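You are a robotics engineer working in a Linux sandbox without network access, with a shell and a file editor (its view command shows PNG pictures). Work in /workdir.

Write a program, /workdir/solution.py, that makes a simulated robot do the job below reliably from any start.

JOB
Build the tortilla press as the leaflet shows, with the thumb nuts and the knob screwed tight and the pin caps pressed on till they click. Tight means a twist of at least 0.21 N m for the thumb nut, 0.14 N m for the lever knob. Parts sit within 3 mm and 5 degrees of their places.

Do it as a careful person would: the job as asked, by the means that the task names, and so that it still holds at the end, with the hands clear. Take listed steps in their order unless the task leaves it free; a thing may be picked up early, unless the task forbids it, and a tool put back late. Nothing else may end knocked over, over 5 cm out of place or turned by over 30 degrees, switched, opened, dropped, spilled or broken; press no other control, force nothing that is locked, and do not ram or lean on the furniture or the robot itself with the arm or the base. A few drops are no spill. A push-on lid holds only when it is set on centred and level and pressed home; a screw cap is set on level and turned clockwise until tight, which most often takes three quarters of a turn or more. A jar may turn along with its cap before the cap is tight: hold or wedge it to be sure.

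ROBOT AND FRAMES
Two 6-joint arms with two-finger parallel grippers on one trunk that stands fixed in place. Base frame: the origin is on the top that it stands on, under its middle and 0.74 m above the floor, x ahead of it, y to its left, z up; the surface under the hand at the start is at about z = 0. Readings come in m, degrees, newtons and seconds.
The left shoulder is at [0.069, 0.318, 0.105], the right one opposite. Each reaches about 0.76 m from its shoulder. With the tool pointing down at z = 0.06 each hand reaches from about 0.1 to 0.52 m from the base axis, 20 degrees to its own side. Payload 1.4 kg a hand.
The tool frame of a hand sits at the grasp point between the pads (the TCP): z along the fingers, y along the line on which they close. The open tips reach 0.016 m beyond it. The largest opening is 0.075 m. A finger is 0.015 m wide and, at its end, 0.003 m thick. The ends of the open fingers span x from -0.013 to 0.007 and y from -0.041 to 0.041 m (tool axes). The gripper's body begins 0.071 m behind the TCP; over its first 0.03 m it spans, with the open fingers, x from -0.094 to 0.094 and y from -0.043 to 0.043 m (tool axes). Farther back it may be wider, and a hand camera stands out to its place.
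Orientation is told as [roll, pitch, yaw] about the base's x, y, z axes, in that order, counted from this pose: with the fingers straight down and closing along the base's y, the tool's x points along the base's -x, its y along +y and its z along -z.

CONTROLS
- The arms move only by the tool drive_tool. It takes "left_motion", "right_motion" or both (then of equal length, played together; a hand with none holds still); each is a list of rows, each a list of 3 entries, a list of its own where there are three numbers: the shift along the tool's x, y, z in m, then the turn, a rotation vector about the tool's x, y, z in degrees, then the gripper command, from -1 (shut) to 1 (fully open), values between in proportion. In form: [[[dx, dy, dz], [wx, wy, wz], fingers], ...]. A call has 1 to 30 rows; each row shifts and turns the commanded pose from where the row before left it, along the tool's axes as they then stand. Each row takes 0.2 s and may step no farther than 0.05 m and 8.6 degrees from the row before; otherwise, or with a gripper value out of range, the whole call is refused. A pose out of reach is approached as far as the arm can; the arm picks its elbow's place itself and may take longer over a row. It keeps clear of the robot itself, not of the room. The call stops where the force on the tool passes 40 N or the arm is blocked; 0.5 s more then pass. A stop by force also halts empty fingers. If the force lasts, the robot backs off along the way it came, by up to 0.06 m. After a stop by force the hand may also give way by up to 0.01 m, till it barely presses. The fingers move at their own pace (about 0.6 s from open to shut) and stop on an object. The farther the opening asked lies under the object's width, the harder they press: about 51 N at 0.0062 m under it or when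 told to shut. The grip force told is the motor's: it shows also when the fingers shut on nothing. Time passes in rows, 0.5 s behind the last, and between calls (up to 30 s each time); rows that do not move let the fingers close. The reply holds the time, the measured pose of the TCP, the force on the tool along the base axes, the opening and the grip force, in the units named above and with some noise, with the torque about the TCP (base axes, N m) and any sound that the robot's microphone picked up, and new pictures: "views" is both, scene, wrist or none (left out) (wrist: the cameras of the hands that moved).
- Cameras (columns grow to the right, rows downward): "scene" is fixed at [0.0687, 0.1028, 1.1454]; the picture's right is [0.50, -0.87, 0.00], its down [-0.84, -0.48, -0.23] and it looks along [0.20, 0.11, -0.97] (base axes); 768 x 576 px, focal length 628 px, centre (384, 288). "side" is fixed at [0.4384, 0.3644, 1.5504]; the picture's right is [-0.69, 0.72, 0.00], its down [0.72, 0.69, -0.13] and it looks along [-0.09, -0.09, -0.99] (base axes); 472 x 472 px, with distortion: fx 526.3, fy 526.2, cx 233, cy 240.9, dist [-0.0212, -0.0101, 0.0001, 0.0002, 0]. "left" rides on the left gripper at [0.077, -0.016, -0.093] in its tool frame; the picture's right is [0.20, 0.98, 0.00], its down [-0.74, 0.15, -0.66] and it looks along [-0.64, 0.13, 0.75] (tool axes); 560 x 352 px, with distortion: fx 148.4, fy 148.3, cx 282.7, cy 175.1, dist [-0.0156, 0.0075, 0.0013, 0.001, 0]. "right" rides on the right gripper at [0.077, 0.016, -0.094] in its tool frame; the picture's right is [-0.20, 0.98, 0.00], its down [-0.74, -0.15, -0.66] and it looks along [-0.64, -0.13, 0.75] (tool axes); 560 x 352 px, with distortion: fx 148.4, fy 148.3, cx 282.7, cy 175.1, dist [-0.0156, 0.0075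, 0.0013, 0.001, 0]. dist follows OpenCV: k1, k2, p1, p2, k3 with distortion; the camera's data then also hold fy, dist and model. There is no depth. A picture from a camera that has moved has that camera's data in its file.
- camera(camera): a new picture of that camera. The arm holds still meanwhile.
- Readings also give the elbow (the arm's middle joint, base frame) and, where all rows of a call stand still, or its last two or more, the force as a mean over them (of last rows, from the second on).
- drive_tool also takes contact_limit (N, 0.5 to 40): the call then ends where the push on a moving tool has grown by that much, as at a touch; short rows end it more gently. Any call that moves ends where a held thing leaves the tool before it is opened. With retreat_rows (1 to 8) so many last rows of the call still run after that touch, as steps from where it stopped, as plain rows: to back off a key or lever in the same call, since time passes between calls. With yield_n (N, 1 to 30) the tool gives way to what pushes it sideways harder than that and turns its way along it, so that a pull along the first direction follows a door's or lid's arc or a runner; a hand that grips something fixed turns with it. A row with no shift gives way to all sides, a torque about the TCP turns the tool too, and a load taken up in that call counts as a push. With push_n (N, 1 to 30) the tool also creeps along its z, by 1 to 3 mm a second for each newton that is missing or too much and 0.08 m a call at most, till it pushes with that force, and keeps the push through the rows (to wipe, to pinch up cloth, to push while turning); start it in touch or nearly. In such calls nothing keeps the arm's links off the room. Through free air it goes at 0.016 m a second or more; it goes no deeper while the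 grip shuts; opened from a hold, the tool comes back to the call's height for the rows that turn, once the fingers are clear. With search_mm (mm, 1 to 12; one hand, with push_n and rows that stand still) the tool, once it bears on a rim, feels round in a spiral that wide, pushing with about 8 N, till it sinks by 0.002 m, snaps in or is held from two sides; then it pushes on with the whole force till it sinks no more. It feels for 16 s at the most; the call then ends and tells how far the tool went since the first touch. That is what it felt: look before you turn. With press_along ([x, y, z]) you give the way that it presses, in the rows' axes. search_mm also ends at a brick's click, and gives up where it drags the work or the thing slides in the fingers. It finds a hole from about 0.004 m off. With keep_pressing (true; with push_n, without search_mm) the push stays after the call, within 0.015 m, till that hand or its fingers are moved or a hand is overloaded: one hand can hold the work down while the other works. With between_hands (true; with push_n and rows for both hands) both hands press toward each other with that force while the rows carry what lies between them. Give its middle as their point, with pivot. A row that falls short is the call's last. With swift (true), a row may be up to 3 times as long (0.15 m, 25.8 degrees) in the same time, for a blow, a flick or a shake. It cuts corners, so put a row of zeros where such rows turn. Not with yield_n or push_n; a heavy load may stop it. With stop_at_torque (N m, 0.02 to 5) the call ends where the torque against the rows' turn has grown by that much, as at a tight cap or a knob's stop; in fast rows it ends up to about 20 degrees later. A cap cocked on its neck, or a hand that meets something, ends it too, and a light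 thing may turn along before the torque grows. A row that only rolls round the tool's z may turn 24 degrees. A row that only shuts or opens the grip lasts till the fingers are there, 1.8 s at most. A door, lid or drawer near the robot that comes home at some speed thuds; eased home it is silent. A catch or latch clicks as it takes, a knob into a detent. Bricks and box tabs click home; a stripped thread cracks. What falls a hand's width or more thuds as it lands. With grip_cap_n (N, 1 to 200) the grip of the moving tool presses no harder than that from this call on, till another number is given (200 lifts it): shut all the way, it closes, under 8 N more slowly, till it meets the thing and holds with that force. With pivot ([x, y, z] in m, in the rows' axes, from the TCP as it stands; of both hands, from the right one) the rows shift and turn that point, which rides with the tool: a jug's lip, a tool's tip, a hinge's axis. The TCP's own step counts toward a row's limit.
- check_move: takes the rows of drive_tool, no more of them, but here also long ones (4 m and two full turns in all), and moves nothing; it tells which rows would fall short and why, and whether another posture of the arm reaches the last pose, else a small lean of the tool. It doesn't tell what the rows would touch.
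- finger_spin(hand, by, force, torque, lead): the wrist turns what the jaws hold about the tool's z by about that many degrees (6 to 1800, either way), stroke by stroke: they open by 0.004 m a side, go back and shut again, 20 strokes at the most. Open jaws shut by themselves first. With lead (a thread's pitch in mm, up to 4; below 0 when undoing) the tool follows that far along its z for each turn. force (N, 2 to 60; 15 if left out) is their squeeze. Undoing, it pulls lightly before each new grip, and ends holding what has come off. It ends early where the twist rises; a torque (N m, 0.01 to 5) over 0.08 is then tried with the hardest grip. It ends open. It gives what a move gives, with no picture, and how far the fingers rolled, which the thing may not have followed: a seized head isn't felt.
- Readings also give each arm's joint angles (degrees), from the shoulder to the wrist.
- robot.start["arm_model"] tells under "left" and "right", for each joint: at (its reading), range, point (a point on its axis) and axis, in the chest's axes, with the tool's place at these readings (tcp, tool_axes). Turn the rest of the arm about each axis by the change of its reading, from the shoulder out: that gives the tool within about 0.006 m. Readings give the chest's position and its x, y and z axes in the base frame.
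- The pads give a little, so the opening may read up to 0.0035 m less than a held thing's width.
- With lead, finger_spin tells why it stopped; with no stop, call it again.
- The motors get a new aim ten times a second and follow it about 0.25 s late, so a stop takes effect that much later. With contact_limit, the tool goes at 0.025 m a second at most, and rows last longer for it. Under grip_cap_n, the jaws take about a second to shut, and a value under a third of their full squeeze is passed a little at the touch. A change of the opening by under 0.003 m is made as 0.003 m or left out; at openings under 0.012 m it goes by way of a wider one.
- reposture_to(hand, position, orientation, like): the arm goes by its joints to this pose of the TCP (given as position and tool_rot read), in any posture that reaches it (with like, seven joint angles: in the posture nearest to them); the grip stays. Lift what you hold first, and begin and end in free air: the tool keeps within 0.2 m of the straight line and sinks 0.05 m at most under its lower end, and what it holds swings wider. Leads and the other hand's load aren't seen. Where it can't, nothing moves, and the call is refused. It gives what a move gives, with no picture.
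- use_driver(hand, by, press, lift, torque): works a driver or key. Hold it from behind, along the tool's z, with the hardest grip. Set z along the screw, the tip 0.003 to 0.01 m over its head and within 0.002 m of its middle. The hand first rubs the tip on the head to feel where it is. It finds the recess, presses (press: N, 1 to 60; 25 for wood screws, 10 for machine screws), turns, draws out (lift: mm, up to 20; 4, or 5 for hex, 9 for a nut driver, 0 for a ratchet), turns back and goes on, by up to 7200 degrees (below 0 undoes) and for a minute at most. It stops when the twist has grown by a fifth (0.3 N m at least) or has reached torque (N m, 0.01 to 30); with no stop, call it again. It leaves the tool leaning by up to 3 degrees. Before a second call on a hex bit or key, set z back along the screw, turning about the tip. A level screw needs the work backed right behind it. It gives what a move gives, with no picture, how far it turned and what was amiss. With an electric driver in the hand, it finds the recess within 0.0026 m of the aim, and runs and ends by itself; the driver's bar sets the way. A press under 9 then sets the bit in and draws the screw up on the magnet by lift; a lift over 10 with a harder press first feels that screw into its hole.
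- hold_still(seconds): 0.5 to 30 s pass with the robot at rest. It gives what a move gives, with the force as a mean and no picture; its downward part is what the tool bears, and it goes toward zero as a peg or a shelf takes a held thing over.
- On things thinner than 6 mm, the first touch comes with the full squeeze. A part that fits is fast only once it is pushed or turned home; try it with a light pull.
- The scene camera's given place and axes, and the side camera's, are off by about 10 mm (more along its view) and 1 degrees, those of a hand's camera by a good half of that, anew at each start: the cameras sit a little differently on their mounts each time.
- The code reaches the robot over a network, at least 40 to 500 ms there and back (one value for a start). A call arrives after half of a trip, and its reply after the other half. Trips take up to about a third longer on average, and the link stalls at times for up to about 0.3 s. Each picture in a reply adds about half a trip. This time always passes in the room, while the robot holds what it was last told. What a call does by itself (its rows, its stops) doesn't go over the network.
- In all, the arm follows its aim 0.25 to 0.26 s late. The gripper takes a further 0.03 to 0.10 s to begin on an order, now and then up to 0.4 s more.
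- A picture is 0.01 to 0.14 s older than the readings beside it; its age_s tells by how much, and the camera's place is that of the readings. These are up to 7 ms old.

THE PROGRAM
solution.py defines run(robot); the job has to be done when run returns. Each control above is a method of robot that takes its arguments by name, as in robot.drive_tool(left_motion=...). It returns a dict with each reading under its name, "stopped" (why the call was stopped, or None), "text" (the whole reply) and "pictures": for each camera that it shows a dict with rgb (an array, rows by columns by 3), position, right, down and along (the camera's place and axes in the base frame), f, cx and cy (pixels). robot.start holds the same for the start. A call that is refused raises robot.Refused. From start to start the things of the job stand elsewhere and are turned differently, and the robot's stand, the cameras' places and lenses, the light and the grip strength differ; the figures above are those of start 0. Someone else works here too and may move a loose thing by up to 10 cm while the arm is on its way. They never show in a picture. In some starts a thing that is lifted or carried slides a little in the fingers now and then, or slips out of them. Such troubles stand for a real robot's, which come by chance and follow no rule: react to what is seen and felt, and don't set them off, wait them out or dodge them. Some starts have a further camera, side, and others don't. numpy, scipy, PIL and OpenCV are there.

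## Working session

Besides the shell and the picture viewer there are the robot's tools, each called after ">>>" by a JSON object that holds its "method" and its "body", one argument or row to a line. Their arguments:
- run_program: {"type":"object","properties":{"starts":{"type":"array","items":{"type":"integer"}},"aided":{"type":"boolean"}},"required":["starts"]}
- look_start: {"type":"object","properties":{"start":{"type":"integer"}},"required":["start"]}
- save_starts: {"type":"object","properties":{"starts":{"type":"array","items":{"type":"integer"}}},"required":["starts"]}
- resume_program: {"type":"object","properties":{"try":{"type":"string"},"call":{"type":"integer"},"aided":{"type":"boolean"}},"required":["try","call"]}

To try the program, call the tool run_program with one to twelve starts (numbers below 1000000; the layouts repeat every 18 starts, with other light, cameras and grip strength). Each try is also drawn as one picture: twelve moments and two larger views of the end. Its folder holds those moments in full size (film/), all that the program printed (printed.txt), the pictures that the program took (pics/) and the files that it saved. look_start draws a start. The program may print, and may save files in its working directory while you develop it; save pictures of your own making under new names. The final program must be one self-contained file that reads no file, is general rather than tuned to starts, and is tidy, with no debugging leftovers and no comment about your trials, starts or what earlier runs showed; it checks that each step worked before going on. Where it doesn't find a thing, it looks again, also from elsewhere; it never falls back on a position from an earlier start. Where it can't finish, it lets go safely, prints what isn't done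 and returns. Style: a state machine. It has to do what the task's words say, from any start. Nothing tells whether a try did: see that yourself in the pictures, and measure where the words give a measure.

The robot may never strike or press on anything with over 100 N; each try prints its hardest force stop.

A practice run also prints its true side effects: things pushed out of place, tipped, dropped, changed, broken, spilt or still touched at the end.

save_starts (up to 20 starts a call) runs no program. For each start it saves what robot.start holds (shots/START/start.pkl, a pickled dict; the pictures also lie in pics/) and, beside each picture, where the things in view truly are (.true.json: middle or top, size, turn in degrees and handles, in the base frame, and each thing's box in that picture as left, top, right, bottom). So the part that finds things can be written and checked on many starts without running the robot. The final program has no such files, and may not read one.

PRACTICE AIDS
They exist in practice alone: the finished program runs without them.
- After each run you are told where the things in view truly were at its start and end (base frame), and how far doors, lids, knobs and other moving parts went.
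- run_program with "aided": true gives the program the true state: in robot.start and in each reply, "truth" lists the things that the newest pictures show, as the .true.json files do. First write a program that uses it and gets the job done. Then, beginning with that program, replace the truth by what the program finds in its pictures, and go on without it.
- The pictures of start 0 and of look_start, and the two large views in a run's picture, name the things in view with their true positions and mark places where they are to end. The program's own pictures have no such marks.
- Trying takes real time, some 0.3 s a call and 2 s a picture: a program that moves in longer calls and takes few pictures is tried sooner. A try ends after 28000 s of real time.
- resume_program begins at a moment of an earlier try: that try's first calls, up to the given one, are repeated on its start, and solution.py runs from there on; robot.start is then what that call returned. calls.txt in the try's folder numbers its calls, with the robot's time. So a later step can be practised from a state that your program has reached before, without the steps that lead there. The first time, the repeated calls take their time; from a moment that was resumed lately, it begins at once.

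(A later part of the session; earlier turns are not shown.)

```bash
cd /workdir; cat src/s05*.py src/s06*.py
```

```text
# ---------------------------------------------------------------------------------------------
# The arms. Joint angles are the six that move, counted alike for both arms.
# ---------------------------------------------------------------------------------------------

SIDES = {"left": 1, "right": -1}
DOWN = np.diag([-1.0, 1.0, -1.0, 1.0])
JOINT_AXES = (2, 1, 1, 1, 2, 0)
LINKS = (shift(), shift(0.02), shift(z=0.264), shift(0.245, 0, 0.06), shift(0.074), shift())
FLANGE = shift(0.1663, 0, -0.044) @ turn(1, 90)
UPPER_ARM, FOREARM, FOREARM_ANGLE = 0.264, np.hypot(0.245, 0.06), np.arctan2(0.06, 0.245)
GRAVITY = -9.81 * Z
LINK_WEIGHTS = [(1, (0, 0, 0.132), 1.2 * GRAVITY), (2, (0.12, 0, 0.05), 0.9 * GRAVITY),
                (3, (0.06, 0, 0.04), 0.45 * GRAVITY), (4, (0.02, 0, 0), 0.35 * GRAVITY),
                (6, (-0.035, 0, -0.1), 0.7 * GRAVITY)]
NM_PER_DEGREE = np.array([1.4, 1.4, 1.4, 0.175, 0.175, 0.175])
SAG_PER_NM = np.array([0, 0.05, 0.05, 0.45, 0.9, 0.2])
SWIVEL_PLAY = 0.11
CAMERA_AXES = np.array([[0.2024, 0.9793, 0], [-0.7387, 0.1523, -0.6566], [-0.643, 0.1324, 0.7544]])
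FULL_OPENING = 0.075
PINCH = np.array([0, 0, 0.01])

# Balls that cover the arm, as (x, y, z, radius) in a link's frame, and those of one finger (mm).
LINK_BALLS = {
    1: [(0, 0, z, 0.05) for z in (0.06, 0.12, 0.18, 0.23)],
    2: [(0, 0, 0, 0.06), (0, 0, 0.055, 0.055)] + [(x, 0, 0.06, 0.045) for x in (0.06, 0.11, 0.16, 0.21)],
    3: [(0, 0, 0, 0.048), (0.03, 0, 0.06, 0.038), (0.074, 0, 0.04, 0.04), (0.074, 0, 0.075, 0.043)],
}
FINGER_BALLS = np.array([
    (x, r, z, r) for z, r, back, count in ((14.4, 1.5, -6.5, 3), (8, 2.1, -11.5, 4), (2, 2.6, -17, 4),
                                           (-5, 3.2, -23.5, 4), (-13, 4, -31, 4), (-23, 6, -41, 4),
                                           (-34, 8.5, -52, 3), (-47, 12, -66, 3), (-62, 12.7, -80, 3))
    for x in np.linspace(back + r, 6.2 - r, count)]) * MM
PALM_BALLS = np.array(
    [(x, y, -86, 16) for x in (-72, -51, -30, -9) for y in (-31, -10, 10, 31)]
    + [(x, y, z, 4) for x in (-85, 4) for y in (-44, 44) for z in (-75, -97)]) * MM
MOTOR_BALLS = np.array([(-44, 0, z, 34) for z in (-110, -135, -160, -185)]) * MM


def chain(q):
    """The frames of the six links and of the tool in the arm's foot; q may be a stack."""
    q = np.asarray(q, float)
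    frames, T = [], np.eye(4)
    for i, (link, axis) in enumerate(zip(LINKS, JOINT_AXES)):
        T = T @ link @ turn(axis, q[..., i])
        frames.append(T)
    return frames + [T @ FLANGE]


def shoulder_and_elbow(out, up):
    """The two angles (radians) that bring the forearm's end there; NaN where it is too far."""
    far = np.hypot(out, up)
    with np.errstate(invalid="ignore"):
        shoulder = np.arccos((UPPER_ARM ** 2 + far ** 2 - FOREARM ** 2) / (2 * UPPER_ARM * far))
        elbow = np.arccos((UPPER_ARM ** 2 + FOREARM ** 2 - far ** 2) / (2 * UPPER_ARM * FOREARM))
    return np.arctan2(out, up) - shoulder, np.pi / 2 - elbow + FOREARM_ANGLE


def unchain(T):
    """The joint angles for tool poses given in the arm's foot."""
    wrist = T @ inv(FLANGE)
    x, y, z = np.moveaxis(wrist[..., :3, 3], -1, 0)
    swivel = np.arctan2(y, x)
    M = turn(2, -swivel / DEG) @ wrist
    pitch = np.arctan2(-M[..., 2, 0], M[..., 0, 0])
    pitch = np.where(pitch < -np.pi / 2, pitch + 2 * np.pi, pitch)
    shoulder, elbow = shoulder_and_elbow(np.hypot(x, y) - 0.02 - 0.074 * np.cos(pitch),
                                         z + 0.074 * np.sin(pitch))
    return np.stack([swivel, shoulder, elbow, pitch - shoulder - elbow,
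                     np.arcsin(np.clip(M[..., 1, 0], -1, 1)),
                     np.arctan2(-M[..., 1, 2], M[..., 1, 1])], -1) / DEG


def body_jacobian(q):
    """The tool's twist, in its own axes, for a degree of each joint."""
    *links, tool = chain(q)
    columns = [adjoint(inv(tool) @ link)[:, 3 + axis] for link, axis in zip(links, JOINT_AXES)]
    return np.array(columns).T * DEG


def joint_torques(q, forces):
    """The joints' torques under forces, each a link's number, a point in it and a vector."""
    frames = chain(q)
    torques = np.zeros(np.shape(q))
    for link, centre, force in forces:
        point = apply(frames[link], centre)
        for joint in range(min(link + 1, 6)):
            (x, y, z), axis = (point - frames[joint][..., :3, 3]).T, frames[joint][..., :3, JOINT_AXES[joint]].T
            torques[..., joint] += (axis[0] * (y * force[2] - z * force[1]) + axis[1] * (z * force[0] - x * force[2])
                                    + axis[2] * (x * force[1] - y * force[0])).T
    return torques


class Joints(Frame):
    """The tool in the arm's foot: the read angles plus their offsets, sag and gear play."""

    def __init__(self, belief, foot, q):
        self.offsets, self.sag = np.zeros(6), SAG_PER_NM.copy()
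        self.q, self.play, self.load = q, 0.0, []
        deviations = np.r_[0.5, 1, 1.5, 2.5, 2, 3.5, SAG_PER_NM * 0.3 + 0.005]
        super().__init__(belief, foot, None, np.diag(deviations ** 2))
        self.move_to(q)

    def bend(self, q):
        return self.offsets + self.sag * joint_torques(q, LINK_WEIGHTS + self.load) + np.eye(6)[0] * self.play

    def own_jacobian(self):
        J = body_jacobian(self.q + self.bend(self.q))
        return np.c_[J, J * joint_torques(self.q, LINK_WEIGHTS + self.load)]

    def correct(self, error):
        self.offsets, self.sag = self.offsets + error[:6], self.sag + error[6:]
        self.move_to(self.q)

    def move_to(self, q):
        self.play = np.clip(self.play - (q[0] - self.q[0]), -SWIVEL_PLAY, SWIVEL_PLAY)
        self.q = q
        self.local = chain(q + self.bend(q))[-1]


class Arm:
    def __init__(self, belief, name, reply):
        self.name, self.side = name, SIDES[name]
        self.mount = shift(0.06, 0.3 * self.side, 0.105)
        self.low = np.array([-160.5 - 12.5 * self.side, -88, -68, -88, -88, -118])
        self.high = np.array([160.5 - 12.5 * self.side, 118, 85, 88, 88, 118])
        self.aim = self.read_angles(reply)
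        self.foot = Frame(belief, None, self.mount, spread((7, 7, 3), (0.7, 0.7, 0.5)))
        self.joints = Joints(belief, self.foot, self.aim)
        self.tool = Frame(belief, self.joints, shift(), spread((0.2, 0.2, 0.4), 0.08))
        self.hand = Frame(belief, self.tool, shift(), spread(0.4, 0.12))
        axes = CAMERA_AXES * np.array([[self.side, 1, 1], [1, self.side, 1], [1, self.side, 1]])
        seat = pose(Rotation.from_matrix(axes.T).as_matrix(), (0.0777, -0.016 * self.side, -0.0943))
        self.camera = Frame(belief, self.hand, seat, spread((3.5, 4.5, 9), 0.4))
        self.lens = Picture(reply["pictures"][name])
        self.opening = self.width = reply[name + "_width"]
        self.held, self.mishaps = None, []
        self.aim_known = False
        self.bias = np.zeros(6)
        self.finger_fits = 0

    @property
    def q(self):
        return self.joints.q

    def read_angles(self, reply):
        roll, pitch, yaw = reply[self.name + "_tool_rot"]
        T = shift(*reply[self.name + "_position"]) @ turn(2, yaw) @ turn(1, pitch) @ turn(0, roll) @ DOWN
        q = unchain(inv(self.mount) @ T)
        if not np.isfinite(q).all():
            a, s = reply[self.name + "_joint angles"], -self.side
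            q = np.array([s * a[0], a[1], a[3] - 90, a[4], -s * (a[5] - 90), s * a[6]])
        return q

    def take_reading(self, reply):
        q = self.read_angles(reply)
        moved = np.abs(q - self.q)
        self.width = reply[self.name + "_width"]
        self.joints.move_to(q)
        if moved.max() > 0.12:
            keep = np.exp(-moved.max() / 15 - 0.03)
            swivel = body_jacobian(q)[:, 0] * min(moved[0], 0.06)
            self.hand.local = twist(untwist(self.hand.local) * keep)
            self.hand.blur(spread(0.4, 0.12) * (1 - keep ** 2) + np.outer(swivel, swivel) * keep, keep)

    @contextmanager
    def supposing(self, q):
        """Believes for a while that the arm stands at other joint angles."""
        joints = self.joints
        before = joints.q, joints.play, joints.local
        joints.move_to(q)
        yield
        joints.q, joints.play, joints.local = before

    def as_read(self, q):
        """The tool pose that the robot reads, and is told, for joint angles."""
        return self.mount @ chain(q)[-1]

    def command(self, q, push=None):
        """The aim that brings the soft joints to q under their load, pushing with a force if told."""
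        aim = q + self.bias - joint_torques(q, self.joints.load) / NM_PER_DEGREE
        if push is not None:
            aim += joint_torques(q, [(6, PINCH, push)]) * (1 / NM_PER_DEGREE + self.joints.sag)
        return aim

    def frames(self, q):
        """Where the links and the hand truly are at read joint angles."""
        frames = [self.foot.pose @ T for T in chain(q + self.joints.bend(q))]
        return frames[:-1] + [frames[-1] @ self.tool.local @ self.hand.local]

    def solve(self, T):
        """The read joint angles that put the hand truly at T; NaN where it is out of reach."""
        true = unchain(inv(self.foot.pose) @ T @ inv(self.tool.local @ self.hand.local))
        return true - self.joints.bend(true - self.joints.offsets)

    def slack(self, q):
        """How many degrees the joints stay inside their limits."""
        return np.nan_to_num(np.minimum(q - self.low, self.high - q).min(-1), nan=-99)

    def hand_balls(self, opening):
        """The balls that cover the hand; the palm's come first."""
        lens = self.camera.local[:3, 3] - self.camera.local[:3, 2] * 0.011
        stalk = [np.r_[lens + share * ((-0.044, 0, -0.12) - lens), 0.009] for share in (0.22, 0.4, 0.58)]
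        finger = FINGER_BALLS + (0, opening / 2, 0, 0)
        return np.vstack([PALM_BALLS, finger, finger * (1, -1, 1, 1), MOTOR_BALLS, np.r_[lens, 0.024], stalk])

    def balls(self, q, opening):
        """Centres and radii of the balls that cover the arm; the links' come first."""
        frames = self.frames(q)
        groups = [(frames[i], np.array(balls)) for i, balls in LINK_BALLS.items()]
        groups.append((frames[-1], self.hand_balls(opening)))
        return (np.concatenate([apply(T, balls[:, :3]) for T, balls in groups], -2),
                np.concatenate([balls[:, 3] for _, balls in groups]))


# ---------------------------------------------------------------------------------------------
# Keeping clear of things
# ---------------------------------------------------------------------------------------------

SIGHT = 0.04
ROOMY = 0.015
JOINT_PACE = np.array([1.6, 1.6, 1.3, 1, 1, 1])
WALL_WAYS = np.array([X, Y, -Y])
LINK_BALL_COUNT = sum(map(len, LINK_BALLS.values()))


def shape_distance(shape, points):
    """How far points, given in a shape's frame, lie outside its boxes."""
    nearest = np.full(len(points), np.inf)
    for middle, half, rounding in shape.boxes:
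        x, y, z = (np.abs(points - middle) - half + (rounding, rounding, 0)).T
        flat = np.hypot(np.maximum(x, 0), np.maximum(y, 0)) + np.minimum(np.maximum(x, y), 0) - rounding
        outside = np.hypot(np.maximum(flat, 0), np.maximum(z, 0))
        nearest = np.minimum(nearest, outside + np.minimum(np.maximum(flat, z), 0))
    return nearest


def shape_clearance(shape, T, centres, radii):
    """The gap between a shape at T and each of a stack of ball sets, up to SIGHT."""
    gaps = np.full(len(centres), SIGHT)
    local = apply(inv(T), centres)
    beyond = np.abs(local - shape.middle) - (shape.high - shape.low) / 2
    sets, balls = np.nonzero(np.maximum(np.maximum(beyond[..., 0], beyond[..., 1]), beyond[..., 2])
                             < radii + SIGHT)
    np.minimum.at(gaps, sets, shape_distance(shape, local[sets, balls]) - radii[balls])
    return gaps


class Space:
    """What one arm has to keep clear of.

    solids: (shape, pose) pairs. load: the (shape, pose in the hand) of what is carried.
    walls: how far they stand along WALL_WAYS. other: the other arm's balls.
    """

    def __init__(self, arm, opening, solids, walls, other=None, load=None):
        self.arm, self.opening, self.walls, self.other, self.load = arm, opening, walls, other, load
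        self.solids = solids + [(STAND, np.eye(4))]
        self.skeleton = np.vstack([apply(T, shape.skeleton) for shape, T in self.solids])

    def clearance(self, qs):
        parts = np.array_split(qs, 1 + len(qs) // 250)
        return np.concatenate([self.some_clearance(part) for part in parts if len(part)] + [[]])

    def some_clearance(self, qs):
        centres, radii = self.arm.balls(qs, self.opening)
        gaps = np.full(len(qs), SIGHT)
        if self.load:
            shape, seat = self.load
            held = self.arm.frames(qs)[-1] @ seat
            centres = np.concatenate([centres, apply(held, shape.skeleton)], 1)
            radii = np.r_[radii, np.zeros(len(shape.skeleton))]
            offsets = self.skeleton - apply(held, shape.middle)[:, None]
            sets, points = np.nonzero((offsets ** 2).sum(-1) < (shape.radius + SIGHT) ** 2)
            local = np.einsum("ni,nij->nj", offsets[sets, points], held[sets, :3, :3]) + shape.middle
            np.minimum.at(gaps, sets, shape_distance(shape, local))
        gaps = np.minimum(gaps, (centres[..., 2] - radii).min(1))
        gaps = np.minimum(gaps, (self.walls - centres @ WALL_WAYS.T - radii[:, None]).min((1, 2)))
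        low, high = centres.min((0, 1)) - 0.1, centres.max((0, 1)) + 0.1
        for shape, T in self.solids:
            middle = apply(T, shape.middle)
            if norm(middle - np.clip(middle, low, high)) < shape.radius:
                first = 2 if shape is STAND else 0
                gaps = np.minimum(gaps, shape_clearance(shape, T, centres[:, first:], radii[first:]))
        far_balls = slice(LINK_BALL_COUNT, None)
        for i in range(4):
            own = norm(centres[:, far_balls] - centres[:, i:i + 1]) - radii[far_balls] - radii[i]
            gaps = np.minimum(gaps, own.min(1))
        if self.other:
            gaps = np.minimum(gaps, ball_clearance(centres, radii, *self.other))
        return gaps

    def zone_gap(self, qs):
        """How far the hand, where it is read to be, keeps from the zone round the arm's foot."""
        balls = self.arm.hand_balls(self.opening)[len(PALM_BALLS):]
        return shape_clearance(FOOT_ZONE, np.eye(4), apply(chain(qs)[-1], balls[:, :3]), balls[:, 3])

    def rate(self, poses, ways, length):
        """A cost for standing at each of poses and leaving it along its way; inf if impossible."""
        distances = (0, 0.004, length / 2, length)
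        stops = raised(poses.reshape(-1, 1, 4, 4), distances, np.reshape(ways, (-1, 1, 3)))
        qs = self.arm.solve(stops)
        slack = self.arm.slack(qs).min(1)
        slack[np.nan_to_num(np.abs(np.diff(qs, axis=1)).max((1, 2))) > 30] = -99
        costs = np.full(len(stops), np.inf)
        good = np.flatnonzero(slack > 1.5)
        gaps = self.clearance(qs[good].reshape(-1, 6)).reshape(len(good), len(distances))
        cramped = 3 * (1 - np.minimum(gaps[:, 1:].min(1) / 0.008, 1)) ** 2
        strained = 2 * (1 - np.minimum(slack[good] / 10, 1)) ** 2 + 0.3 * (qs[good, 0, 5] / 90) ** 2
        barred = 5 * ramp(np.minimum(self.zone_gap(qs[good, 0]), self.zone_gap(qs[good, -1])), 0.02, -0.015)
        costs[good] = np.where(gaps.min(1) > 0.3 * MM, cramped + strained + barred, np.inf)
        for mishap in self.arm.mishaps:
            errors = inv(mishap) @ stops[:, 0]
            costs += 3 * ramp(norm(errors[:, :3, 3]), 0.09, 0.04) * ramp(np.trace(errors, axis1=1, axis2=2), 3.7, 4)
        return costs.reshape(poses.shape[:-2])

    def nudged(self, q, way):
        """Joint angles near q with the hand shifted by about way."""
        for _ in range(3):
            J = body_jacobian(q) * np.r_[1, 1, 1, 0.05, 0.05, 0.05][:, None]
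            J[:, (q > self.arm.high - 3) | (q < self.arm.low + 3)] = 0
            wanted = np.r_[way @ chain(q)[-1][:3, :3] / 3, 0, 0, 0]
            q = q + np.linalg.solve(J.T @ J + 2e-7 * np.eye(6), J.T @ wanted)
            q = np.clip(q, self.arm.low + 2, self.arm.high - 2)
        return q

    def route(self, start, goal):
        """A list of joint angles from start to goal through free air, or None."""
        ends = np.array([start, goal])
        end_gaps, end_zone_gaps = self.clearance(ends) - 0.5 * MM, self.zone_gap(ends) - 1 * MM
        end_points = self.arm.frames(ends)[-1][:, :3, 3]
        if end_gaps[1] < -1.5 * MM:
            return None

        def passable(qs, margin):
            away = norm(self.arm.frames(qs)[-1][:, None, :3, 3] - end_points)
            return ((self.clearance(qs) >= np.minimum((end_gaps + 0.12 * away).min(1), margin))
                    & (self.zone_gap(qs) >= np.minimum((end_zone_gaps + 0.2 * away).min(1), margin + 0.01)))

        line = start + np.outer((0, 0.15, 0.35, 0.5, 0.65, 0.85, 1), goal - start)
        nodes = [self.nudged(q, Z * height) for q in line for height in (0.025, 0.055, 0.09, 0.14, 0.2)]
        nodes += [self.nudged(q, np.r_[aside, height]) for q in ends[np.minimum(end_gaps, end_zone_gaps) < ROOMY]
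                  for aside in disc(0.045, corners=8) for height in (0, 0.04)]
        random = np.random.default_rng(0)
        for margin, extra in ((ROOMY, 0), (ROOMY / 2, 60), (ROOMY / 3, 200), (ROOMY / 6, 200)):
            scattered = np.array(nodes)[random.integers(len(nodes), size=extra)]
            scattered = scattered + random.normal(0, 1, (extra, 6)) * (12, 12, 12, 18, 18, 25)
            vias = np.vstack([nodes, scattered[self.arm.slack(scattered) > 2]])
            path = self.search(np.vstack([ends, vias[passable(vias, margin)]]),
                               lambda qs: passable(qs, margin).all())
            if path is not None:
                return path
        return None

    def search(self, nodes, passable):
        """The shortest passable way from the first node to the second; edges are tried lazily."""
        heights = self.arm.frames(nodes)[-1][:, 2, 3]
        lengths = norm((nodes[:, None] - nodes) * JOINT_PACE)
        costs = lengths ** 1.1 * (1 + (8 if self.load else 1) * np.maximum.outer(heights, heights)) + 15
        tried = np.zeros(costs.shape, bool)
        for _ in range(150):
            before = dijkstra(costs, indices=0, return_predecessors=True)[1]
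            if before[1] < 0:
                return None
            order = [1]
            while order[0] != 0:
                order.insert(0, before[order[0]])
            for a, b in zip(order, order[1:]):
                if not tried[a, b]:
                    tried[a, b] = tried[b, a] = True
                    if not passable(np.linspace(nodes[a], nodes[b], int(lengths[a, b] / 2) + 3)):
                        costs[a, b] = costs[b, a] = 0
                        break
            else:
                return nodes[order]
        return None


def ball_clearance(centres, radii, others, other_radii):
    """The gap between each of a stack of ball sets and one further set, up to SIGHT."""
    gaps = np.full(len(centres), SIGHT)
    low = (others - other_radii[:, None]).min(0) - SIGHT
    high = (others + other_radii[:, None]).max(0) + SIGHT
    sets, balls = np.nonzero(norm(centres - np.clip(centres, low, high)) < radii)
    if len(sets):
        between_balls = cdist(centres[sets, balls], others) - other_radii
        np.minimum.at(gaps, sets, between_balls.min(1) - radii[balls])
    return gaps
```

```bash
cd /workdir; cat src/s02*.py src/s03*.py
```

```text
# ---------------------------------------------------------------------------------------------
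# Part drawings (mm). x runs from the lever bracket to the hinge, y along the pins, z up.
# ---------------------------------------------------------------------------------------------

SMOOTH, CREASE, LINE = 0, 1, 2
AXES = {"z": [0, 1, 2], "y": [1, 2, 0]}


def ring(outline, level, axis="z"):
    """A flat outline set at a level: (x, y) points along z, or (z, x) points along y."""
    return np.c_[outline, np.full(len(outline), level)][:, AXES[axis]]


def disc(radius, centre=(0, 0), corners=24):
    a = (np.arange(corners) + 0.5) * 2 * np.pi / corners
    return np.c_[np.cos(a), np.sin(a)] * radius * 2 / (1 + np.cos(np.pi / corners)) + centre


def octagon(across):
    points = disc(1, corners=8)
    return points / points.max() * across / 2


def oblong(u0, u1, v0, v1, radius=0):
    corners = ((u1, v1, -1, -1), (u0, v1, 1, -1), (u0, v0, 1, 1), (u1, v0, -1, 1))
    points = []
    for k, ((u, v, su, sv), r) in enumerate(zip(corners, np.broadcast_to(radius, 4))):
        a = np.radians(90 * k + np.linspace(0, 90, 5 if r else 1))
        points += list(np.c_[u + r * (su + np.cos(a)), v + r * (sv + np.sin(a))])
    return np.array(points)


class Shape:
    """Convex solids, with points sampled along their edges and a box round each."""

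    def __init__(self, step=1.5):
        self.step = step
        self.samples, self.solids, self.boxes = [], [], []

    def edges(self, starts, ends, faces_a, faces_b, kinds, fillets=0.0):
        kinds, fillets = np.broadcast_to(kinds, len(starts)), np.broadcast_to(fillets, len(starts))
        for a, b, face_a, face_b, kind, fillet in zip(starts, ends, faces_a, faces_b, kinds, fillets):
            length = norm(b - a)
            count = max(1, round(length / self.step))
            shares = (np.arange(count)[:, None] + 0.5) / count
            common = np.r_[(b - a) / length, face_a, face_b, kind, length / count * MM, fillet * MM]
            self.samples.append(np.c_[(a + (b - a) * shares) * MM, np.tile(common, (count, 1))])
        return self

    def loft(self, rings, fillet=0.0, sharp=40, unseen=(), rounding=0.0):
        """A solid through rings of points; those numbered in unseen show no edge."""
        G = np.array(rings, float)
        H = np.roll(G, -1, 1)
        centre = G.mean((0, 1))
        sides = unit(np.cross(H[1:] - G[:-1], G[1:] - H[:-1]))
        outward = (G[1:] + H[1:] + G[:-1] + H[:-1]) / 4 - centre
        sides *= np.sign((outward * sides).sum((1, 2)))[:, None, None]
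        ends = [unit(np.cross(G[i] - G[i].mean(0), H[i] - G[i].mean(0)).sum(0)) for i in (0, -1)]
        ends = [e * np.sign(e @ (G[i].mean(0) - centre)) for e, i in zip(ends, (0, -1))]
        faces = [np.broadcast_to(ends[0], G[0].shape), *sides, np.broadcast_to(ends[1], G[0].shape)]
        runs = [(G[i], H[i], faces[i], faces[i + 1]) for i in range(len(G)) if i not in unseen]
        runs += [(G[i], G[i + 1], side, np.roll(side, 1, 0)) for i, side in enumerate(sides)]
        for a, b, face_a, face_b in runs:
            bend = (face_a * face_b).sum(1)
            self.edges(a, b, face_a, face_b, (bend < np.cos(sharp * DEG)) * CREASE, (bend < 0.3) * fillet)
        hull = G.reshape(-1, 3) * MM
        normals = np.vstack([sides.reshape(-1, 3), ends])
        low, high = hull.min(0), hull.max(0)
        middle = (low + high) / 2
        self.solids.append((normals, (hull @ normals.T).max(0), middle, norm(hull - middle).max()))
        self.boxes.append((middle, (high - low) / 2, rounding * MM))
        return self

    def prism(self, outline, a, b, axis="z", **options):
        return self.loft([ring(outline, a, axis), ring(outline, b, axis)], **options)

    def lathe(self, profile, centre=(0, 0), axis="z", **options):
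        rounding = max(r for r, _ in profile) if axis == "z" else 0
        rings = [ring(disc(r, centre), level, axis) for r, level in profile]
        return self.loft(rings, rounding=rounding, **options)

    def circle(self, radius, centre, level, facing, axis="z", kind=CREASE, corners=24):
        """The rim of a hole, or a drawn line, on a flat face."""
        G = ring(disc(radius, centre, corners), level, axis)
        face = ring(np.zeros((corners, 2)), facing, axis)
        return self.edges(G, np.roll(G, -1, 0), face, face, kind)

    def join(self, other, T):
        """Adds the edges and solids of another shape, standing at T."""
        R = T[:3, :3].T
        self.samples.append(np.c_[apply(T, other.points), other.tangents @ R, other.faces_a @ R,
                                  other.faces_b @ R, other.kinds, other.lengths, other.fillets])
        self.solids += [(normals @ R, offsets + normals @ R @ T[:3, 3], apply(T, middle), radius)
                        for normals, offsets, middle, radius in other.solids]
        return self

    def done(self):
        table = np.vstack(self.samples)
        self.points, self.tangents, self.faces_a, self.faces_b = np.split(table[:, :12], 4, 1)
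        self.kinds, self.lengths, self.fillets = table[:, 12:].T
        self.low, self.high = self.points.min(0), self.points.max(0)
        self.middle = (self.low + self.high) / 2
        self.radius = norm(self.points - self.middle).max()
        cells = np.round(self.points / min(0.014, self.radius / 2))
        self.skeleton = self.points[np.unique(cells, axis=0, return_index=True)[1]]
        return self

    def facing(self, eye):
        """Which samples lie on an outline or a crease as seen from eye."""
        sight = eye - self.points
        a, b = (sight * self.faces_a).sum(1) > 0, (sight * self.faces_b).sum(1) > 0
        return np.flatnonzero((a != b) | (a & (self.kinds != SMOOTH)))

    def rounded(self, chosen, eye):
        """Where on their fillets the chosen samples show."""
        points, face_a, face_b = self.points[chosen], self.faces_a[chosen], self.faces_b[chosen]
        a, b = (((eye - points) * face).sum(1, keepdims=True) for face in (face_a, face_b))
        normals = unit(np.where(a * b > 0, face_a + face_b, face_a * np.abs(b) + face_b * np.abs(a)))
        return points + self.fillets[chosen, None] * (normals - face_a - face_b)

    def hides(self, eye, points, grow=-0.2 * MM):
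        """Which points the solids, grown a little, hide from eye."""
        far = norm(points - eye)
        rays = (points - eye) / far[:, None]
        hidden = np.zeros(len(points), bool)
        for normals, offsets, middle, radius in self.solids:
            along = rays @ (middle - eye)
            passing = ((middle - eye) ** 2).sum() - along ** 2 < (radius + 2 * abs(grow)) ** 2
            i = np.flatnonzero(passing & (along - radius < far) & ~hidden)
            if len(i) and (normals @ eye > offsets + grow).any():
                rate = rays[i] @ normals.T
                at = (offsets + grow - normals @ eye) / np.where(np.abs(rate) < 1e-9, 1e-9, rate)
                enter = np.maximum(np.where(rate < 0, at, -1).max(1), 0)
                hidden[i] = enter < np.minimum(np.where(rate >= 0, at, 9).min(1), far[i] - 0.3 * MM)
        return hidden


BOARD_TOP, STUD_TOP, FOOT = 26.0, 41.0, 4.0
FORK_X, FORK_STUD_Y, FORK_HOLE_Z = -118.0, 57.0, 78.0
HINGE_X, HINGE_STUD_Y, HINGE_HOLE_Z = 118.0, 68.0, 36.0
EAR_INSIDE, EAR_OUTSIDE, EAR_ABOVE_HOLE = 14.9, 18.7, 13.0
PLATE_HOLE_X, RIB_TOP, PEGS_X, PEG_TOP = 118.0, 50.0, -10.0, 62.0
PAD_TOP = 17.0
LEVER_HOLE_X, LEVER_HOLE_Z, LEVER_TOP, LEVER_STUD_X, LEVER_STUD_TOP = -110.0, 11.0, 22.0, 106.5, 33.0
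SHANK, PIN_HEAD, CAP_HALF = 53.0, 17.0, 9.0
STUDS = [(x, side * y) for x, y in ((FORK_X, FORK_STUD_Y), (HINGE_X, HINGE_STUD_Y))
         for side in (1, -1)]


def stud(shape, centre, bottom, top, radius=2.8):
    profile = [(radius, bottom), (radius, top - 1), (radius - 0.8, top)]
    return shape.lathe(profile, centre, sharp=95, unseen=(0,))


def draw_base():
    shape = Shape(2.5).prism(oblong(-145.1, 145.1, -95.2, 95.2, 4.5), -0.8, BOARD_TOP, fillet=3)
    shape.circle(82, (0, 0), BOARD_TOP, 1, kind=LINE, corners=96)
    for centre in STUDS:
        stud(shape, centre, BOARD_TOP, STUD_TOP)
    return shape


def draw_bracket(reach, stud_y, hole_z):
    shape = Shape().prism(oblong(-18, 18, -reach, reach, 5.2), 0.6, FOOT)
    ear = oblong(FOOT, hole_z + EAR_ABOVE_HOLE, -13.8, 13.8, (4.7, 0, 0, 4.7))
    for side in (-1, 1):
        shape.circle(3.8, (0, side * stud_y), FOOT, 1)
        shape.prism(ear, side * EAR_INSIDE, side * EAR_OUTSIDE, "y")
        shape.circle(4.8, (hole_z, 0), side * EAR_INSIDE, -side, "y")
        shape.circle(4.8, (hole_z, 0), side * EAR_OUTSIDE, side, "y")
    return shape


def draw_plate():
    shape = Shape(2).prism(oblong(-90, 90, -90, 90, 12), 0.9, 17.2, rounding=12)
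    shape.prism(oblong(18, RIB_TOP, -75, 132, (4.7, 4.7, 0, 4.7)), -14.1, 14.1, "y", fillet=0.6)
    for side in (-1, 1):
        shape.circle(4.4, (HINGE_HOLE_Z, PLATE_HOLE_X), side * 14.1, side, "y")
        stud(shape, (PEGS_X + side * 25, 0), RIB_TOP, PEG_TOP, 3.75)
    return shape


def draw_lever():
    shape = Shape().prism(oblong(0.4, LEVER_TOP + 0.2, -123.5, 123.5, 5), -14, 14, "y", fillet=0.5)
    for side in (-1, 1):
        shape.circle(4.3, (LEVER_HOLE_Z, LEVER_HOLE_X), side * 14, side, "y")
    return stud(shape, (LEVER_STUD_X, 0), LEVER_TOP, LEVER_STUD_TOP)


def draw_pad():
    shape = Shape().prism(oblong(-40, 40, -14, 14, 5), 0.7, PAD_TOP, rounding=5)
    return shape.circle(4.65, (-25, 0), PAD_TOP, 1).circle(4.65, (25, 0), PAD_TOP, 1)


def draw_nut():
    shape = Shape().lathe([(13.75, 5), (13.75, 14.6)], fillet=0.75)
    return shape.lathe([(8.5, 0.4), (8.5, 5)], unseen=(1,)).circle(3.1, (0, 0), 15.2, 1, corners=12)


def draw_knob():
    head = [(17.7, 16.3), (17.7, 28.2), (16.5, 30.6), (9.2, 33.7), (1, 34)]
    return Shape().lathe([(10.6, 0.3), (10.6, 16.3)], unseen=(1,)).lathe(head, sharp=70, fillet=0.6)


def draw_pin():
    """Its origin lies under the head; the shank points along -y."""
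    shape = Shape().prism(octagon(21.8), 0, PIN_HEAD, "y", fillet=0.9, sharp=50)
    return shape.lathe([(3.9, 0), (3.9, -45), (2.2, -SHANK)], axis="y", unseen=(0,))


def draw_cap():
    """Its mouth faces +y."""
    shape = Shape().prism(octagon(22), -CAP_HALF, CAP_HALF, "y", fillet=0.9)
    return shape.circle(5.2, (0, 0), CAP_HALF, 1, "y")


def draw_rest():
    shape = Shape().prism(oblong(-45, 45, -12, 12), 0.7, 8, unseen=(1,))
    for a, b in ((-45, -33.5), (-26.5, 26.5), (33.5, 45)):
        shape.prism(oblong(a, b, -12, 12), 8, 13, unseen=(0,))
    return shape


def draw_leaflet():
    return Shape(4).prism(oblong(0, 3, -211, 211), 0, 305)


def draw_stand():
    """The robot's fixed parts in the base frame."""
    shape = Shape(20).lathe([(52, 0), (52, 115)]).lathe([(25, 115), (25, 400)], (-8, 0))
    shape.prism(oblong(-120, 20, -60, 60), 400, 700)
    for y in (-300, 300):
        shape.prism(oblong(22, 98, y - 103, y + 103), 27, 66)
        shape.lathe([(45, 0), (45, 110)], (60, y))
    return shape


SHAPES = {
    "base": draw_base().done(),
    "fork": draw_bracket(73, FORK_STUD_Y, FORK_HOLE_Z).done(),
    "hinge": draw_bracket(83.9, HINGE_STUD_Y, HINGE_HOLE_Z).done(),
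    "plate": draw_plate().done(),
    "lever": draw_lever().done(),
    "pad": draw_pad().done(),
    "nut": draw_nut().done(),
    "knob": draw_knob().done(),
    "pin": draw_pin().done(),
    "cap": draw_cap().done(),
    "rest": draw_rest().done(),
    "leaflet": draw_leaflet().done(),
}
STAND = draw_stand().done()
# The room round an arm's foot, in its mount, that the robot keeps its hands out of.
FOOT_ZONE = Shape(20).prism(oblong(-45, 39, -101, 101), -97, -42).lathe([(59, -42), (59, 25)], (5, 0)).done()

# The lines of the two fingers that a hand's camera sees, with y counted outward from the pad.
FINGER_LINES = {
    "carrier": ([(5.8, 2.8, 15.8), (6.35, 7.35, -12.3), (5.85, 23.3, -49), (5.1, 24.2, -68)],
                [(5.8, 2.8, 15.8), (3.6, 0.5, 15.9), (-6.7, -0.2, 13), (-59.4, 3.2, -44.1)]),
    "runner": ([(5.8, 2.4, 15.8), (6.05, 7.4, -12.5), (6.3, 24.8, -54.5), (6.4, 24.75, -62.1)],
               [(5.8, 2.4, 15.8), (4.1, 0.2, 15.9), (-9, -0.2, 13), (-57.3, 2.5, -43.8)]),
}
FINGER_SECTIONS = ((16, 2.6, -7), (-12, 7.5, -30), (-51, 24, -64), (-72, 24.5, -80))


def draw_finger_lines(side, opening):
    shape = Shape()
    for name, outward in (("carrier", side), ("runner", -side)):
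        for line in FINGER_LINES[name]:
            points = (np.array(line) + Y * opening / MM / 2) * (1, outward, 1)
            front = np.tile(X, (len(points) - 1, 1))
            shape.edges(points[:-1], points[1:], front, front, CREASE)
    return shape.done()


def draw_finger(outward):
    shape = Shape(20)
    rings = [[(6.2, 0, z), (6.2, outward * thick, z), (back, outward * thick * 0.6, z), (back, 0, z)]
             for z, thick, back in FINGER_SECTIONS]
    for i in range(len(rings) - 1):
        shape.loft(rings[i:i + 2])
    return shape.prism(oblong(-12, 6.5, *sorted((outward * 24, -outward * 38))), -77, -65).done()


FINGERS = {outward: draw_finger(outward) for outward in (-1, 1)}
PALM = Shape(20).prism(oblong(-87, 6.5, -46, 46), -100, -73).lathe([(32, -200), (32, -100)], (-44, 0))
PALM.done()


# ---------------------------------------------------------------------------------------------
# Pictures, and fitting a shape's edges to one
# ---------------------------------------------------------------------------------------------

PIXEL_CENTRE = np.array([-0.35, -0.31])
OPPONENT_COLOURS = np.array([[0.33, 0.34, 0.33], [0.7, 0, -0.7], [-0.4, 0.8, -0.4]], np.float32)
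FIT_ROUNDS = ((6, (3, 2)), (4, (1.5, 1, 1)), (2.5, (0.8, 0.7)))
Fit = namedtuple("Fit", "offset information pull score size")


def ramp(values, low, high):
    return np.clip((values - low) / (high - low), 0, 1)


class Picture:
    def __init__(self, data):
        self.rgb = data["rgb"]
        self.size = np.array(self.rgb.shape[1::-1])
        self.focal = np.array([data["f"], data.get("fy", data["f"])])
        self.centre = np.array([data["cx"], data["cy"]]) + PIXEL_CENTRE
        self.distortion = np.array(data.get("dist", np.zeros(5)), float)
        axes = np.array([data["right"], data["down"], data["along"]]).T
        self.stated_pose = pose(Rotation.from_matrix(axes).as_matrix(), data["position"])
        self.colours = cv2.GaussianBlur(self.rgb.astype(np.float32) @ OPPONENT_COLOURS.T, (0, 0), 0.6)
        self.maps = {}

    def project(self, points):
        """The pixels of points given in the camera's frame."""
        depth = np.maximum(points[..., 2], 1e-3)
        x, y = (np.clip(points[..., i] / depth, -2.6, 2.6) for i in (0, 1))
        k1, k2, p1, p2, k3 = self.distortion.tolist()
        r2 = x * x + y * y
        scale = 1 + r2 * (k1 + r2 * (k2 + r2 * k3)) + 2 * p1 * y + 2 * p2 * x
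        return np.stack([x * scale + p2 * r2, y * scale + p1 * r2], -1) * self.focal + self.centre

    def rays(self, pixels):
        ideal = (np.asarray(pixels, float) - self.centre) / self.focal
        rays = np.c_[ideal, np.ones(len(ideal))]
        for _ in range(5):
            rays[:, :2] += (pixels - self.project(rays)) / self.focal * 0.8
        return rays

    def shows(self, points, pixels, border=3):
        inside = (pixels > border) & (pixels < self.size - 1 - border)
        return inside[..., 0] & inside[..., 1] & (points[..., 2] > 0.02)

    def cells(self, points):
        """The rows and columns in which points of the camera's frame show; zero if they don't."""
        pixels = self.project(points)
        cells = np.rint(pixels).astype(int) * self.shows(points, pixels, 1)[..., None]
        return cells[..., 1], cells[..., 0]

    @cached_property
    def paints(self):
        """For the table and each finish of the parts, how well each pixel matches it (0 to 1)."""
        r, g, b = np.moveaxis(cv2.GaussianBlur(self.rgb.astype(np.float32), (0, 0), 0.8), 2, 0)
        light = r + g + b + 30
        blue, red = (b - r) / light, (r - g) / light
        bluish = (blue > 0.1) & (light > 200)
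        if bluish.mean() > 0.03:
            blue -= np.clip(np.median(blue[bluish]) - 0.165, -0.04, 0.05)
        weights = ramp(blue, 0.05, 0.08) * ramp(light, 150, 220)
        table_blue, table_light = ((cv2.blur(value * weights, (61, 61)) + 0.02 * usual)
                                   / (cv2.blur(weights, (61, 61)) + 0.02)
                                   for value, usual in ((blue, 0.165), (light, 350)))
        shade = light / table_light
        table = ramp(blue / table_blue, 0.4, 0.7) * ramp(shade, 0.3, 0.45) * ramp(shade, 1.6, 1.35)
        warm = ramp(blue, -0.04, -0.1)
        grey = (1 - table) * (1 - warm)
        detail = cv2.blur(np.abs(light - cv2.blur(light, (7, 7))), (15, 15)) / cv2.blur(light, (15, 15))
        return {"table": table, "red": ramp(red, 0.12, 0.2), "wood": warm * ramp(red, 0.28, 0.2),
                "dark": np.maximum(grey * ramp(shade, 1.1, 0.85), (1 - warm) * ramp(shade, 0.6, 0.45)),
                "light": grey * ramp(shade, 0.7, 1),
                "print": cv2.erode(ramp(detail, 0.006, 0.014), np.ones((9, 9))) * (1 - table),
                "brass": np.maximum(warm * ramp(red, 0.22, 0.13), ramp(shade, 1.3, 1.6))}

    def across(self, points, tangents):
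        """Unit normals, in the picture, of edges through points."""
        along = unit(self.project(points + tangents * 1e-4) - self.project(points))
        return np.stack([-along[..., 1], along[..., 0]], -1)

    def motion(self, points, normals):
        """How far each edge point moves along its normal for a twist in the camera's frame."""
        pixels = self.project(points)
        pull = np.stack([((self.project(points + axis * 1e-5) - pixels) * normals).sum(1) / 1e-5
                         for axis in (X, Y, Z)], 1)
        return np.c_[pull, np.cross(points, pull)]

    def sensitivity(self, shape, T, chosen):
        """How far some samples of a shape at T move across their edges for a twist of the shape."""
        points = apply(T, shape.points[chosen])
        return self.motion(points, self.across(points, shape.tangents[chosen] @ T[:3, :3].T)) @ adjoint(T)

    def outline(self, shape, T, hidden, gap=1.5):
        """The samples of a shape at T that can be seen, about gap pixels apart, with weights."""
        eye = inv(T)[:3, 3]
        chosen = shape.facing(eye)
        points = apply(T, shape.points[chosen])
        pixels = self.project(points)
        ahead = self.project(points + shape.tangents[chosen] @ T[:3, :3].T * 1e-4)
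        spans = norm(ahead - pixels) * shape.lengths[chosen] / 1e-4 * self.shows(points, pixels)
        keep = np.diff(np.floor(np.r_[0, np.cumsum(spans)] / gap)) > 0
        keep[keep] = ~shape.hides(eye, shape.points[chosen[keep]])
        keep[keep] = ~hidden(points[keep])
        return chosen[keep], np.clip(spans[keep] / gap, 1, 2)

    def edge_peaks(self, pixels, normals, is_line, reach):
        """Offsets and strengths of the four clearest edges on each normal."""
        steps = np.arange(-reach - 1.5, reach + 1.51, 0.5)
        middle = pixels[:, None] + normals[:, None] * steps[:, None]
        aside = np.c_[normals[:, 1], -normals[:, 0]][:, None]
        a, b, c = (cv2.remap(self.colours, (middle + k * aside).astype(np.float32), None,
                             cv2.INTER_CUBIC, borderMode=cv2.BORDER_REPLICATE) for k in (-1, 0, 1))
        profile = (a + b + c) / 3
        step = norm(profile[:, 4:] - profile[:, :-4]) / 2 + norm(profile[:, 3:-1] - profile[:, 1:-3])
        dip = 2 * (profile[:, 4:, 0] + profile[:, :-4, 0] - 2 * profile[:, 2:-2, 0])
        response = np.where(is_line[:, None], dip, step)
        before, here, after = response[:, :-2], response[:, 1:-1], response[:, 2:]
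        strength = np.maximum(here - 1.5 * norm(c - a)[:, 3:-3] - 4, 0) * (here > before) * (here >= after)
        bend = np.maximum(2 * here - before - after, 1e-6)
        offsets = steps[3:-3] + np.clip(0.25 * (after - before) / bend, -0.5, 0.5)
        best = np.argsort(-strength, axis=1)[:, :4]
        dimness = np.clip(140 / (profile[:, :, 0].mean(1, keepdims=True) + 20), 1, 3)
        return np.take_along_axis(offsets, best, 1), np.take_along_axis(strength, best, 1) * dimness

    def edge_maps(self, blur):
        """For eight directions, how near each pixel is to an edge running that way."""
        if blur not in self.maps:
            gx, gy = (cv2.Sobel(self.colours, cv2.CV_32F, *d) / 8 for d in ((1, 0), (0, 1)))
            xx, xy, yy = (cv2.GaussianBlur((a * b).sum(2), (0, 0), 0.8)
                          for a, b in ((gx, gx), (gx, gy), (gy, gy)))
            width = 2 * (blur // 2) + 1
            maps = []
            for angle in np.arange(8) * np.pi / 4:
                power = (xx - yy) * float(np.cos(angle)) + 2 * xy * float(np.sin(angle)) - 0.4 * (xx + yy)
                edge = np.maximum(np.sqrt(np.maximum(power, 0) / 0.6) - 1.5, 0)
                edge /= edge + 6
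                near = cv2.GaussianBlur(cv2.dilate(edge, np.ones((width, width))), (0, 0), blur * 0.6)
                maps.append(near - 0.7 * cv2.blur(edge, (6 * width + 1, 6 * width + 1)))
            self.maps[blur] = np.array(maps)
        return self.maps[blur]

    def rough_scores(self, points, tangents, poses, blur):
        """How well edge points meet the picture's edges under each of many poses."""
        maps, scores = self.edge_maps(blur), []
        for some in np.array_split(poses, 1 + len(poses) * len(points) // 40000):
            placed = apply(some, points)
            pixels = self.project(placed)
            along = self.project(placed + tangents @ np.swapaxes(some[:, :3, :3], 1, 2) * 1e-4) - pixels
            direction = np.rint(np.arctan2(along[..., 0], -along[..., 1]) / np.pi * 8).astype(int) % 8
            shown = self.shows(placed, pixels, 1)
            cells = np.rint(pixels).astype(int) * shown[..., None]
            scores.append((maps[direction, cells[..., 1], cells[..., 0]] * shown).mean(1))
        return np.concatenate(scores)


def match_edges(offsets, strengths, expected, sigma):
    """For each point, the miss to its likeliest edge and how good that match is."""
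    misses = offsets - expected[:, None]
    quality = strengths / (strengths + 20) * np.exp(-0.5 * (misses / sigma) ** 2)
    best = quality.argmax(1)[:, None]
    return np.take_along_axis(misses, best, 1)[:, 0], np.take_along_axis(quality, best, 1)[:, 0]


def refine(picture, shape, T, prior, hidden, offset):
    """Pulls the shape, at T @ twist(offset) in the camera's frame, onto the picture's edges."""
    stiffness = np.linalg.inv(prior)
    for reach, sigmas in FIT_ROUNDS:
        U = T @ twist(offset)
        chosen, weights = picture.outline(shape, U, hidden)
        if len(chosen) < 8:
            return None
        points = apply(U, shape.rounded(chosen, inv(U)[:3, 3]))
        pixels = picture.project(points)
        normals = picture.across(points, shape.tangents[chosen] @ U[:3, :3].T)
        motion = picture.motion(points, normals) @ adjoint(U)
        motion[:, :3] = motion[:, :3] @ twist(offset)[:3, :3].T
        pairs = cKDTree(pixels).query_pairs(3.0, output_type="ndarray")
        a, b = pairs.T
        beside = np.abs(((pixels[a] - pixels[b]) * normals[a]).sum(1)) > 0.5
        crowded = np.unique(pairs[beside & (np.abs((normals[a] * normals[b]).sum(1)) > 0.92)])
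        weights[crowded] *= 0.2
        peaks = picture.edge_peaks(pixels, normals, shape.kinds[chosen] == LINE, reach)
        step = np.zeros(6)
        for sigma in np.repeat(sigmas, 2):
            misses, quality = match_edges(*peaks, motion @ step, sigma)
            trust = weights * quality / max(sigma, 1) ** 2 / (1 + weights.sum() / 600)
            information = motion.T @ (motion * trust[:, None])
            step += np.linalg.solve(information + stiffness,
                                    motion.T @ (trust * misses) - stiffness @ (offset + step))
        offset = offset + step
    quality = match_edges(*peaks, motion @ step, 0.8)[1]
    return Fit(offset, information, (information + stiffness) @ offset,
               weights @ quality / weights.sum(), weights.sum())


def first_guesses(picture, shape, T, prior, hidden):
    """Offsets to refine from: where the prior is wide, the best of a grid laid over it."""
    chosen = picture.outline(shape, T, hidden, gap=3)[0]
    if len(chosen) < 5:
        return []
    chosen = chosen[::1 + len(chosen) // 90]
    root = np.linalg.cholesky(prior)
    _, pixels, axes = np.linalg.svd(picture.sensitivity(shape, T, chosen) @ root / np.sqrt(len(chosen)), False)
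    if pixels[0] < 1.5:
        return [np.zeros(6)]
    for blur in (2, 3, 4, 6, 8, 12):
        counts = np.floor(3.2 * pixels / blur / 0.9).astype(int)
        if np.prod(2 * counts + 1) < 9000:
            break
    trials = grid(*(np.arange(-n, n + 1) * 0.9 * blur / max(p, 1e-3) for n, p in zip(counts, pixels)))
    trials = trials[norm(trials) < 3.8]
    offsets = trials @ axes @ root.T
    scores = picture.rough_scores(shape.points[chosen], shape.tangents[chosen], T @ twist(offsets), blur)
    scores -= 0.003 * norm(trials) ** 2
    guesses = []
    while len(guesses) < 3 and scores.max() > -1:
        best = scores.argmax()
        guesses.append(offsets[best])
        scores[norm((trials - trials[best]) * pixels) < 2 * blur] = -9
    return guesses


def fit_shape(picture, shape, T, prior, hidden):
    """The best fit of a shape near T, or None where too little of it is in view."""
    guesses = first_guesses(picture, shape, T, prior, hidden)
    fits = [refine(picture, shape, T, prior, hidden, guess) for guess in guesses]
    return max(filter(None, fits), default=None,
               key=lambda fit: fit.score - 0.004 * fit.offset @ np.linalg.solve(prior, fit.offset))
```

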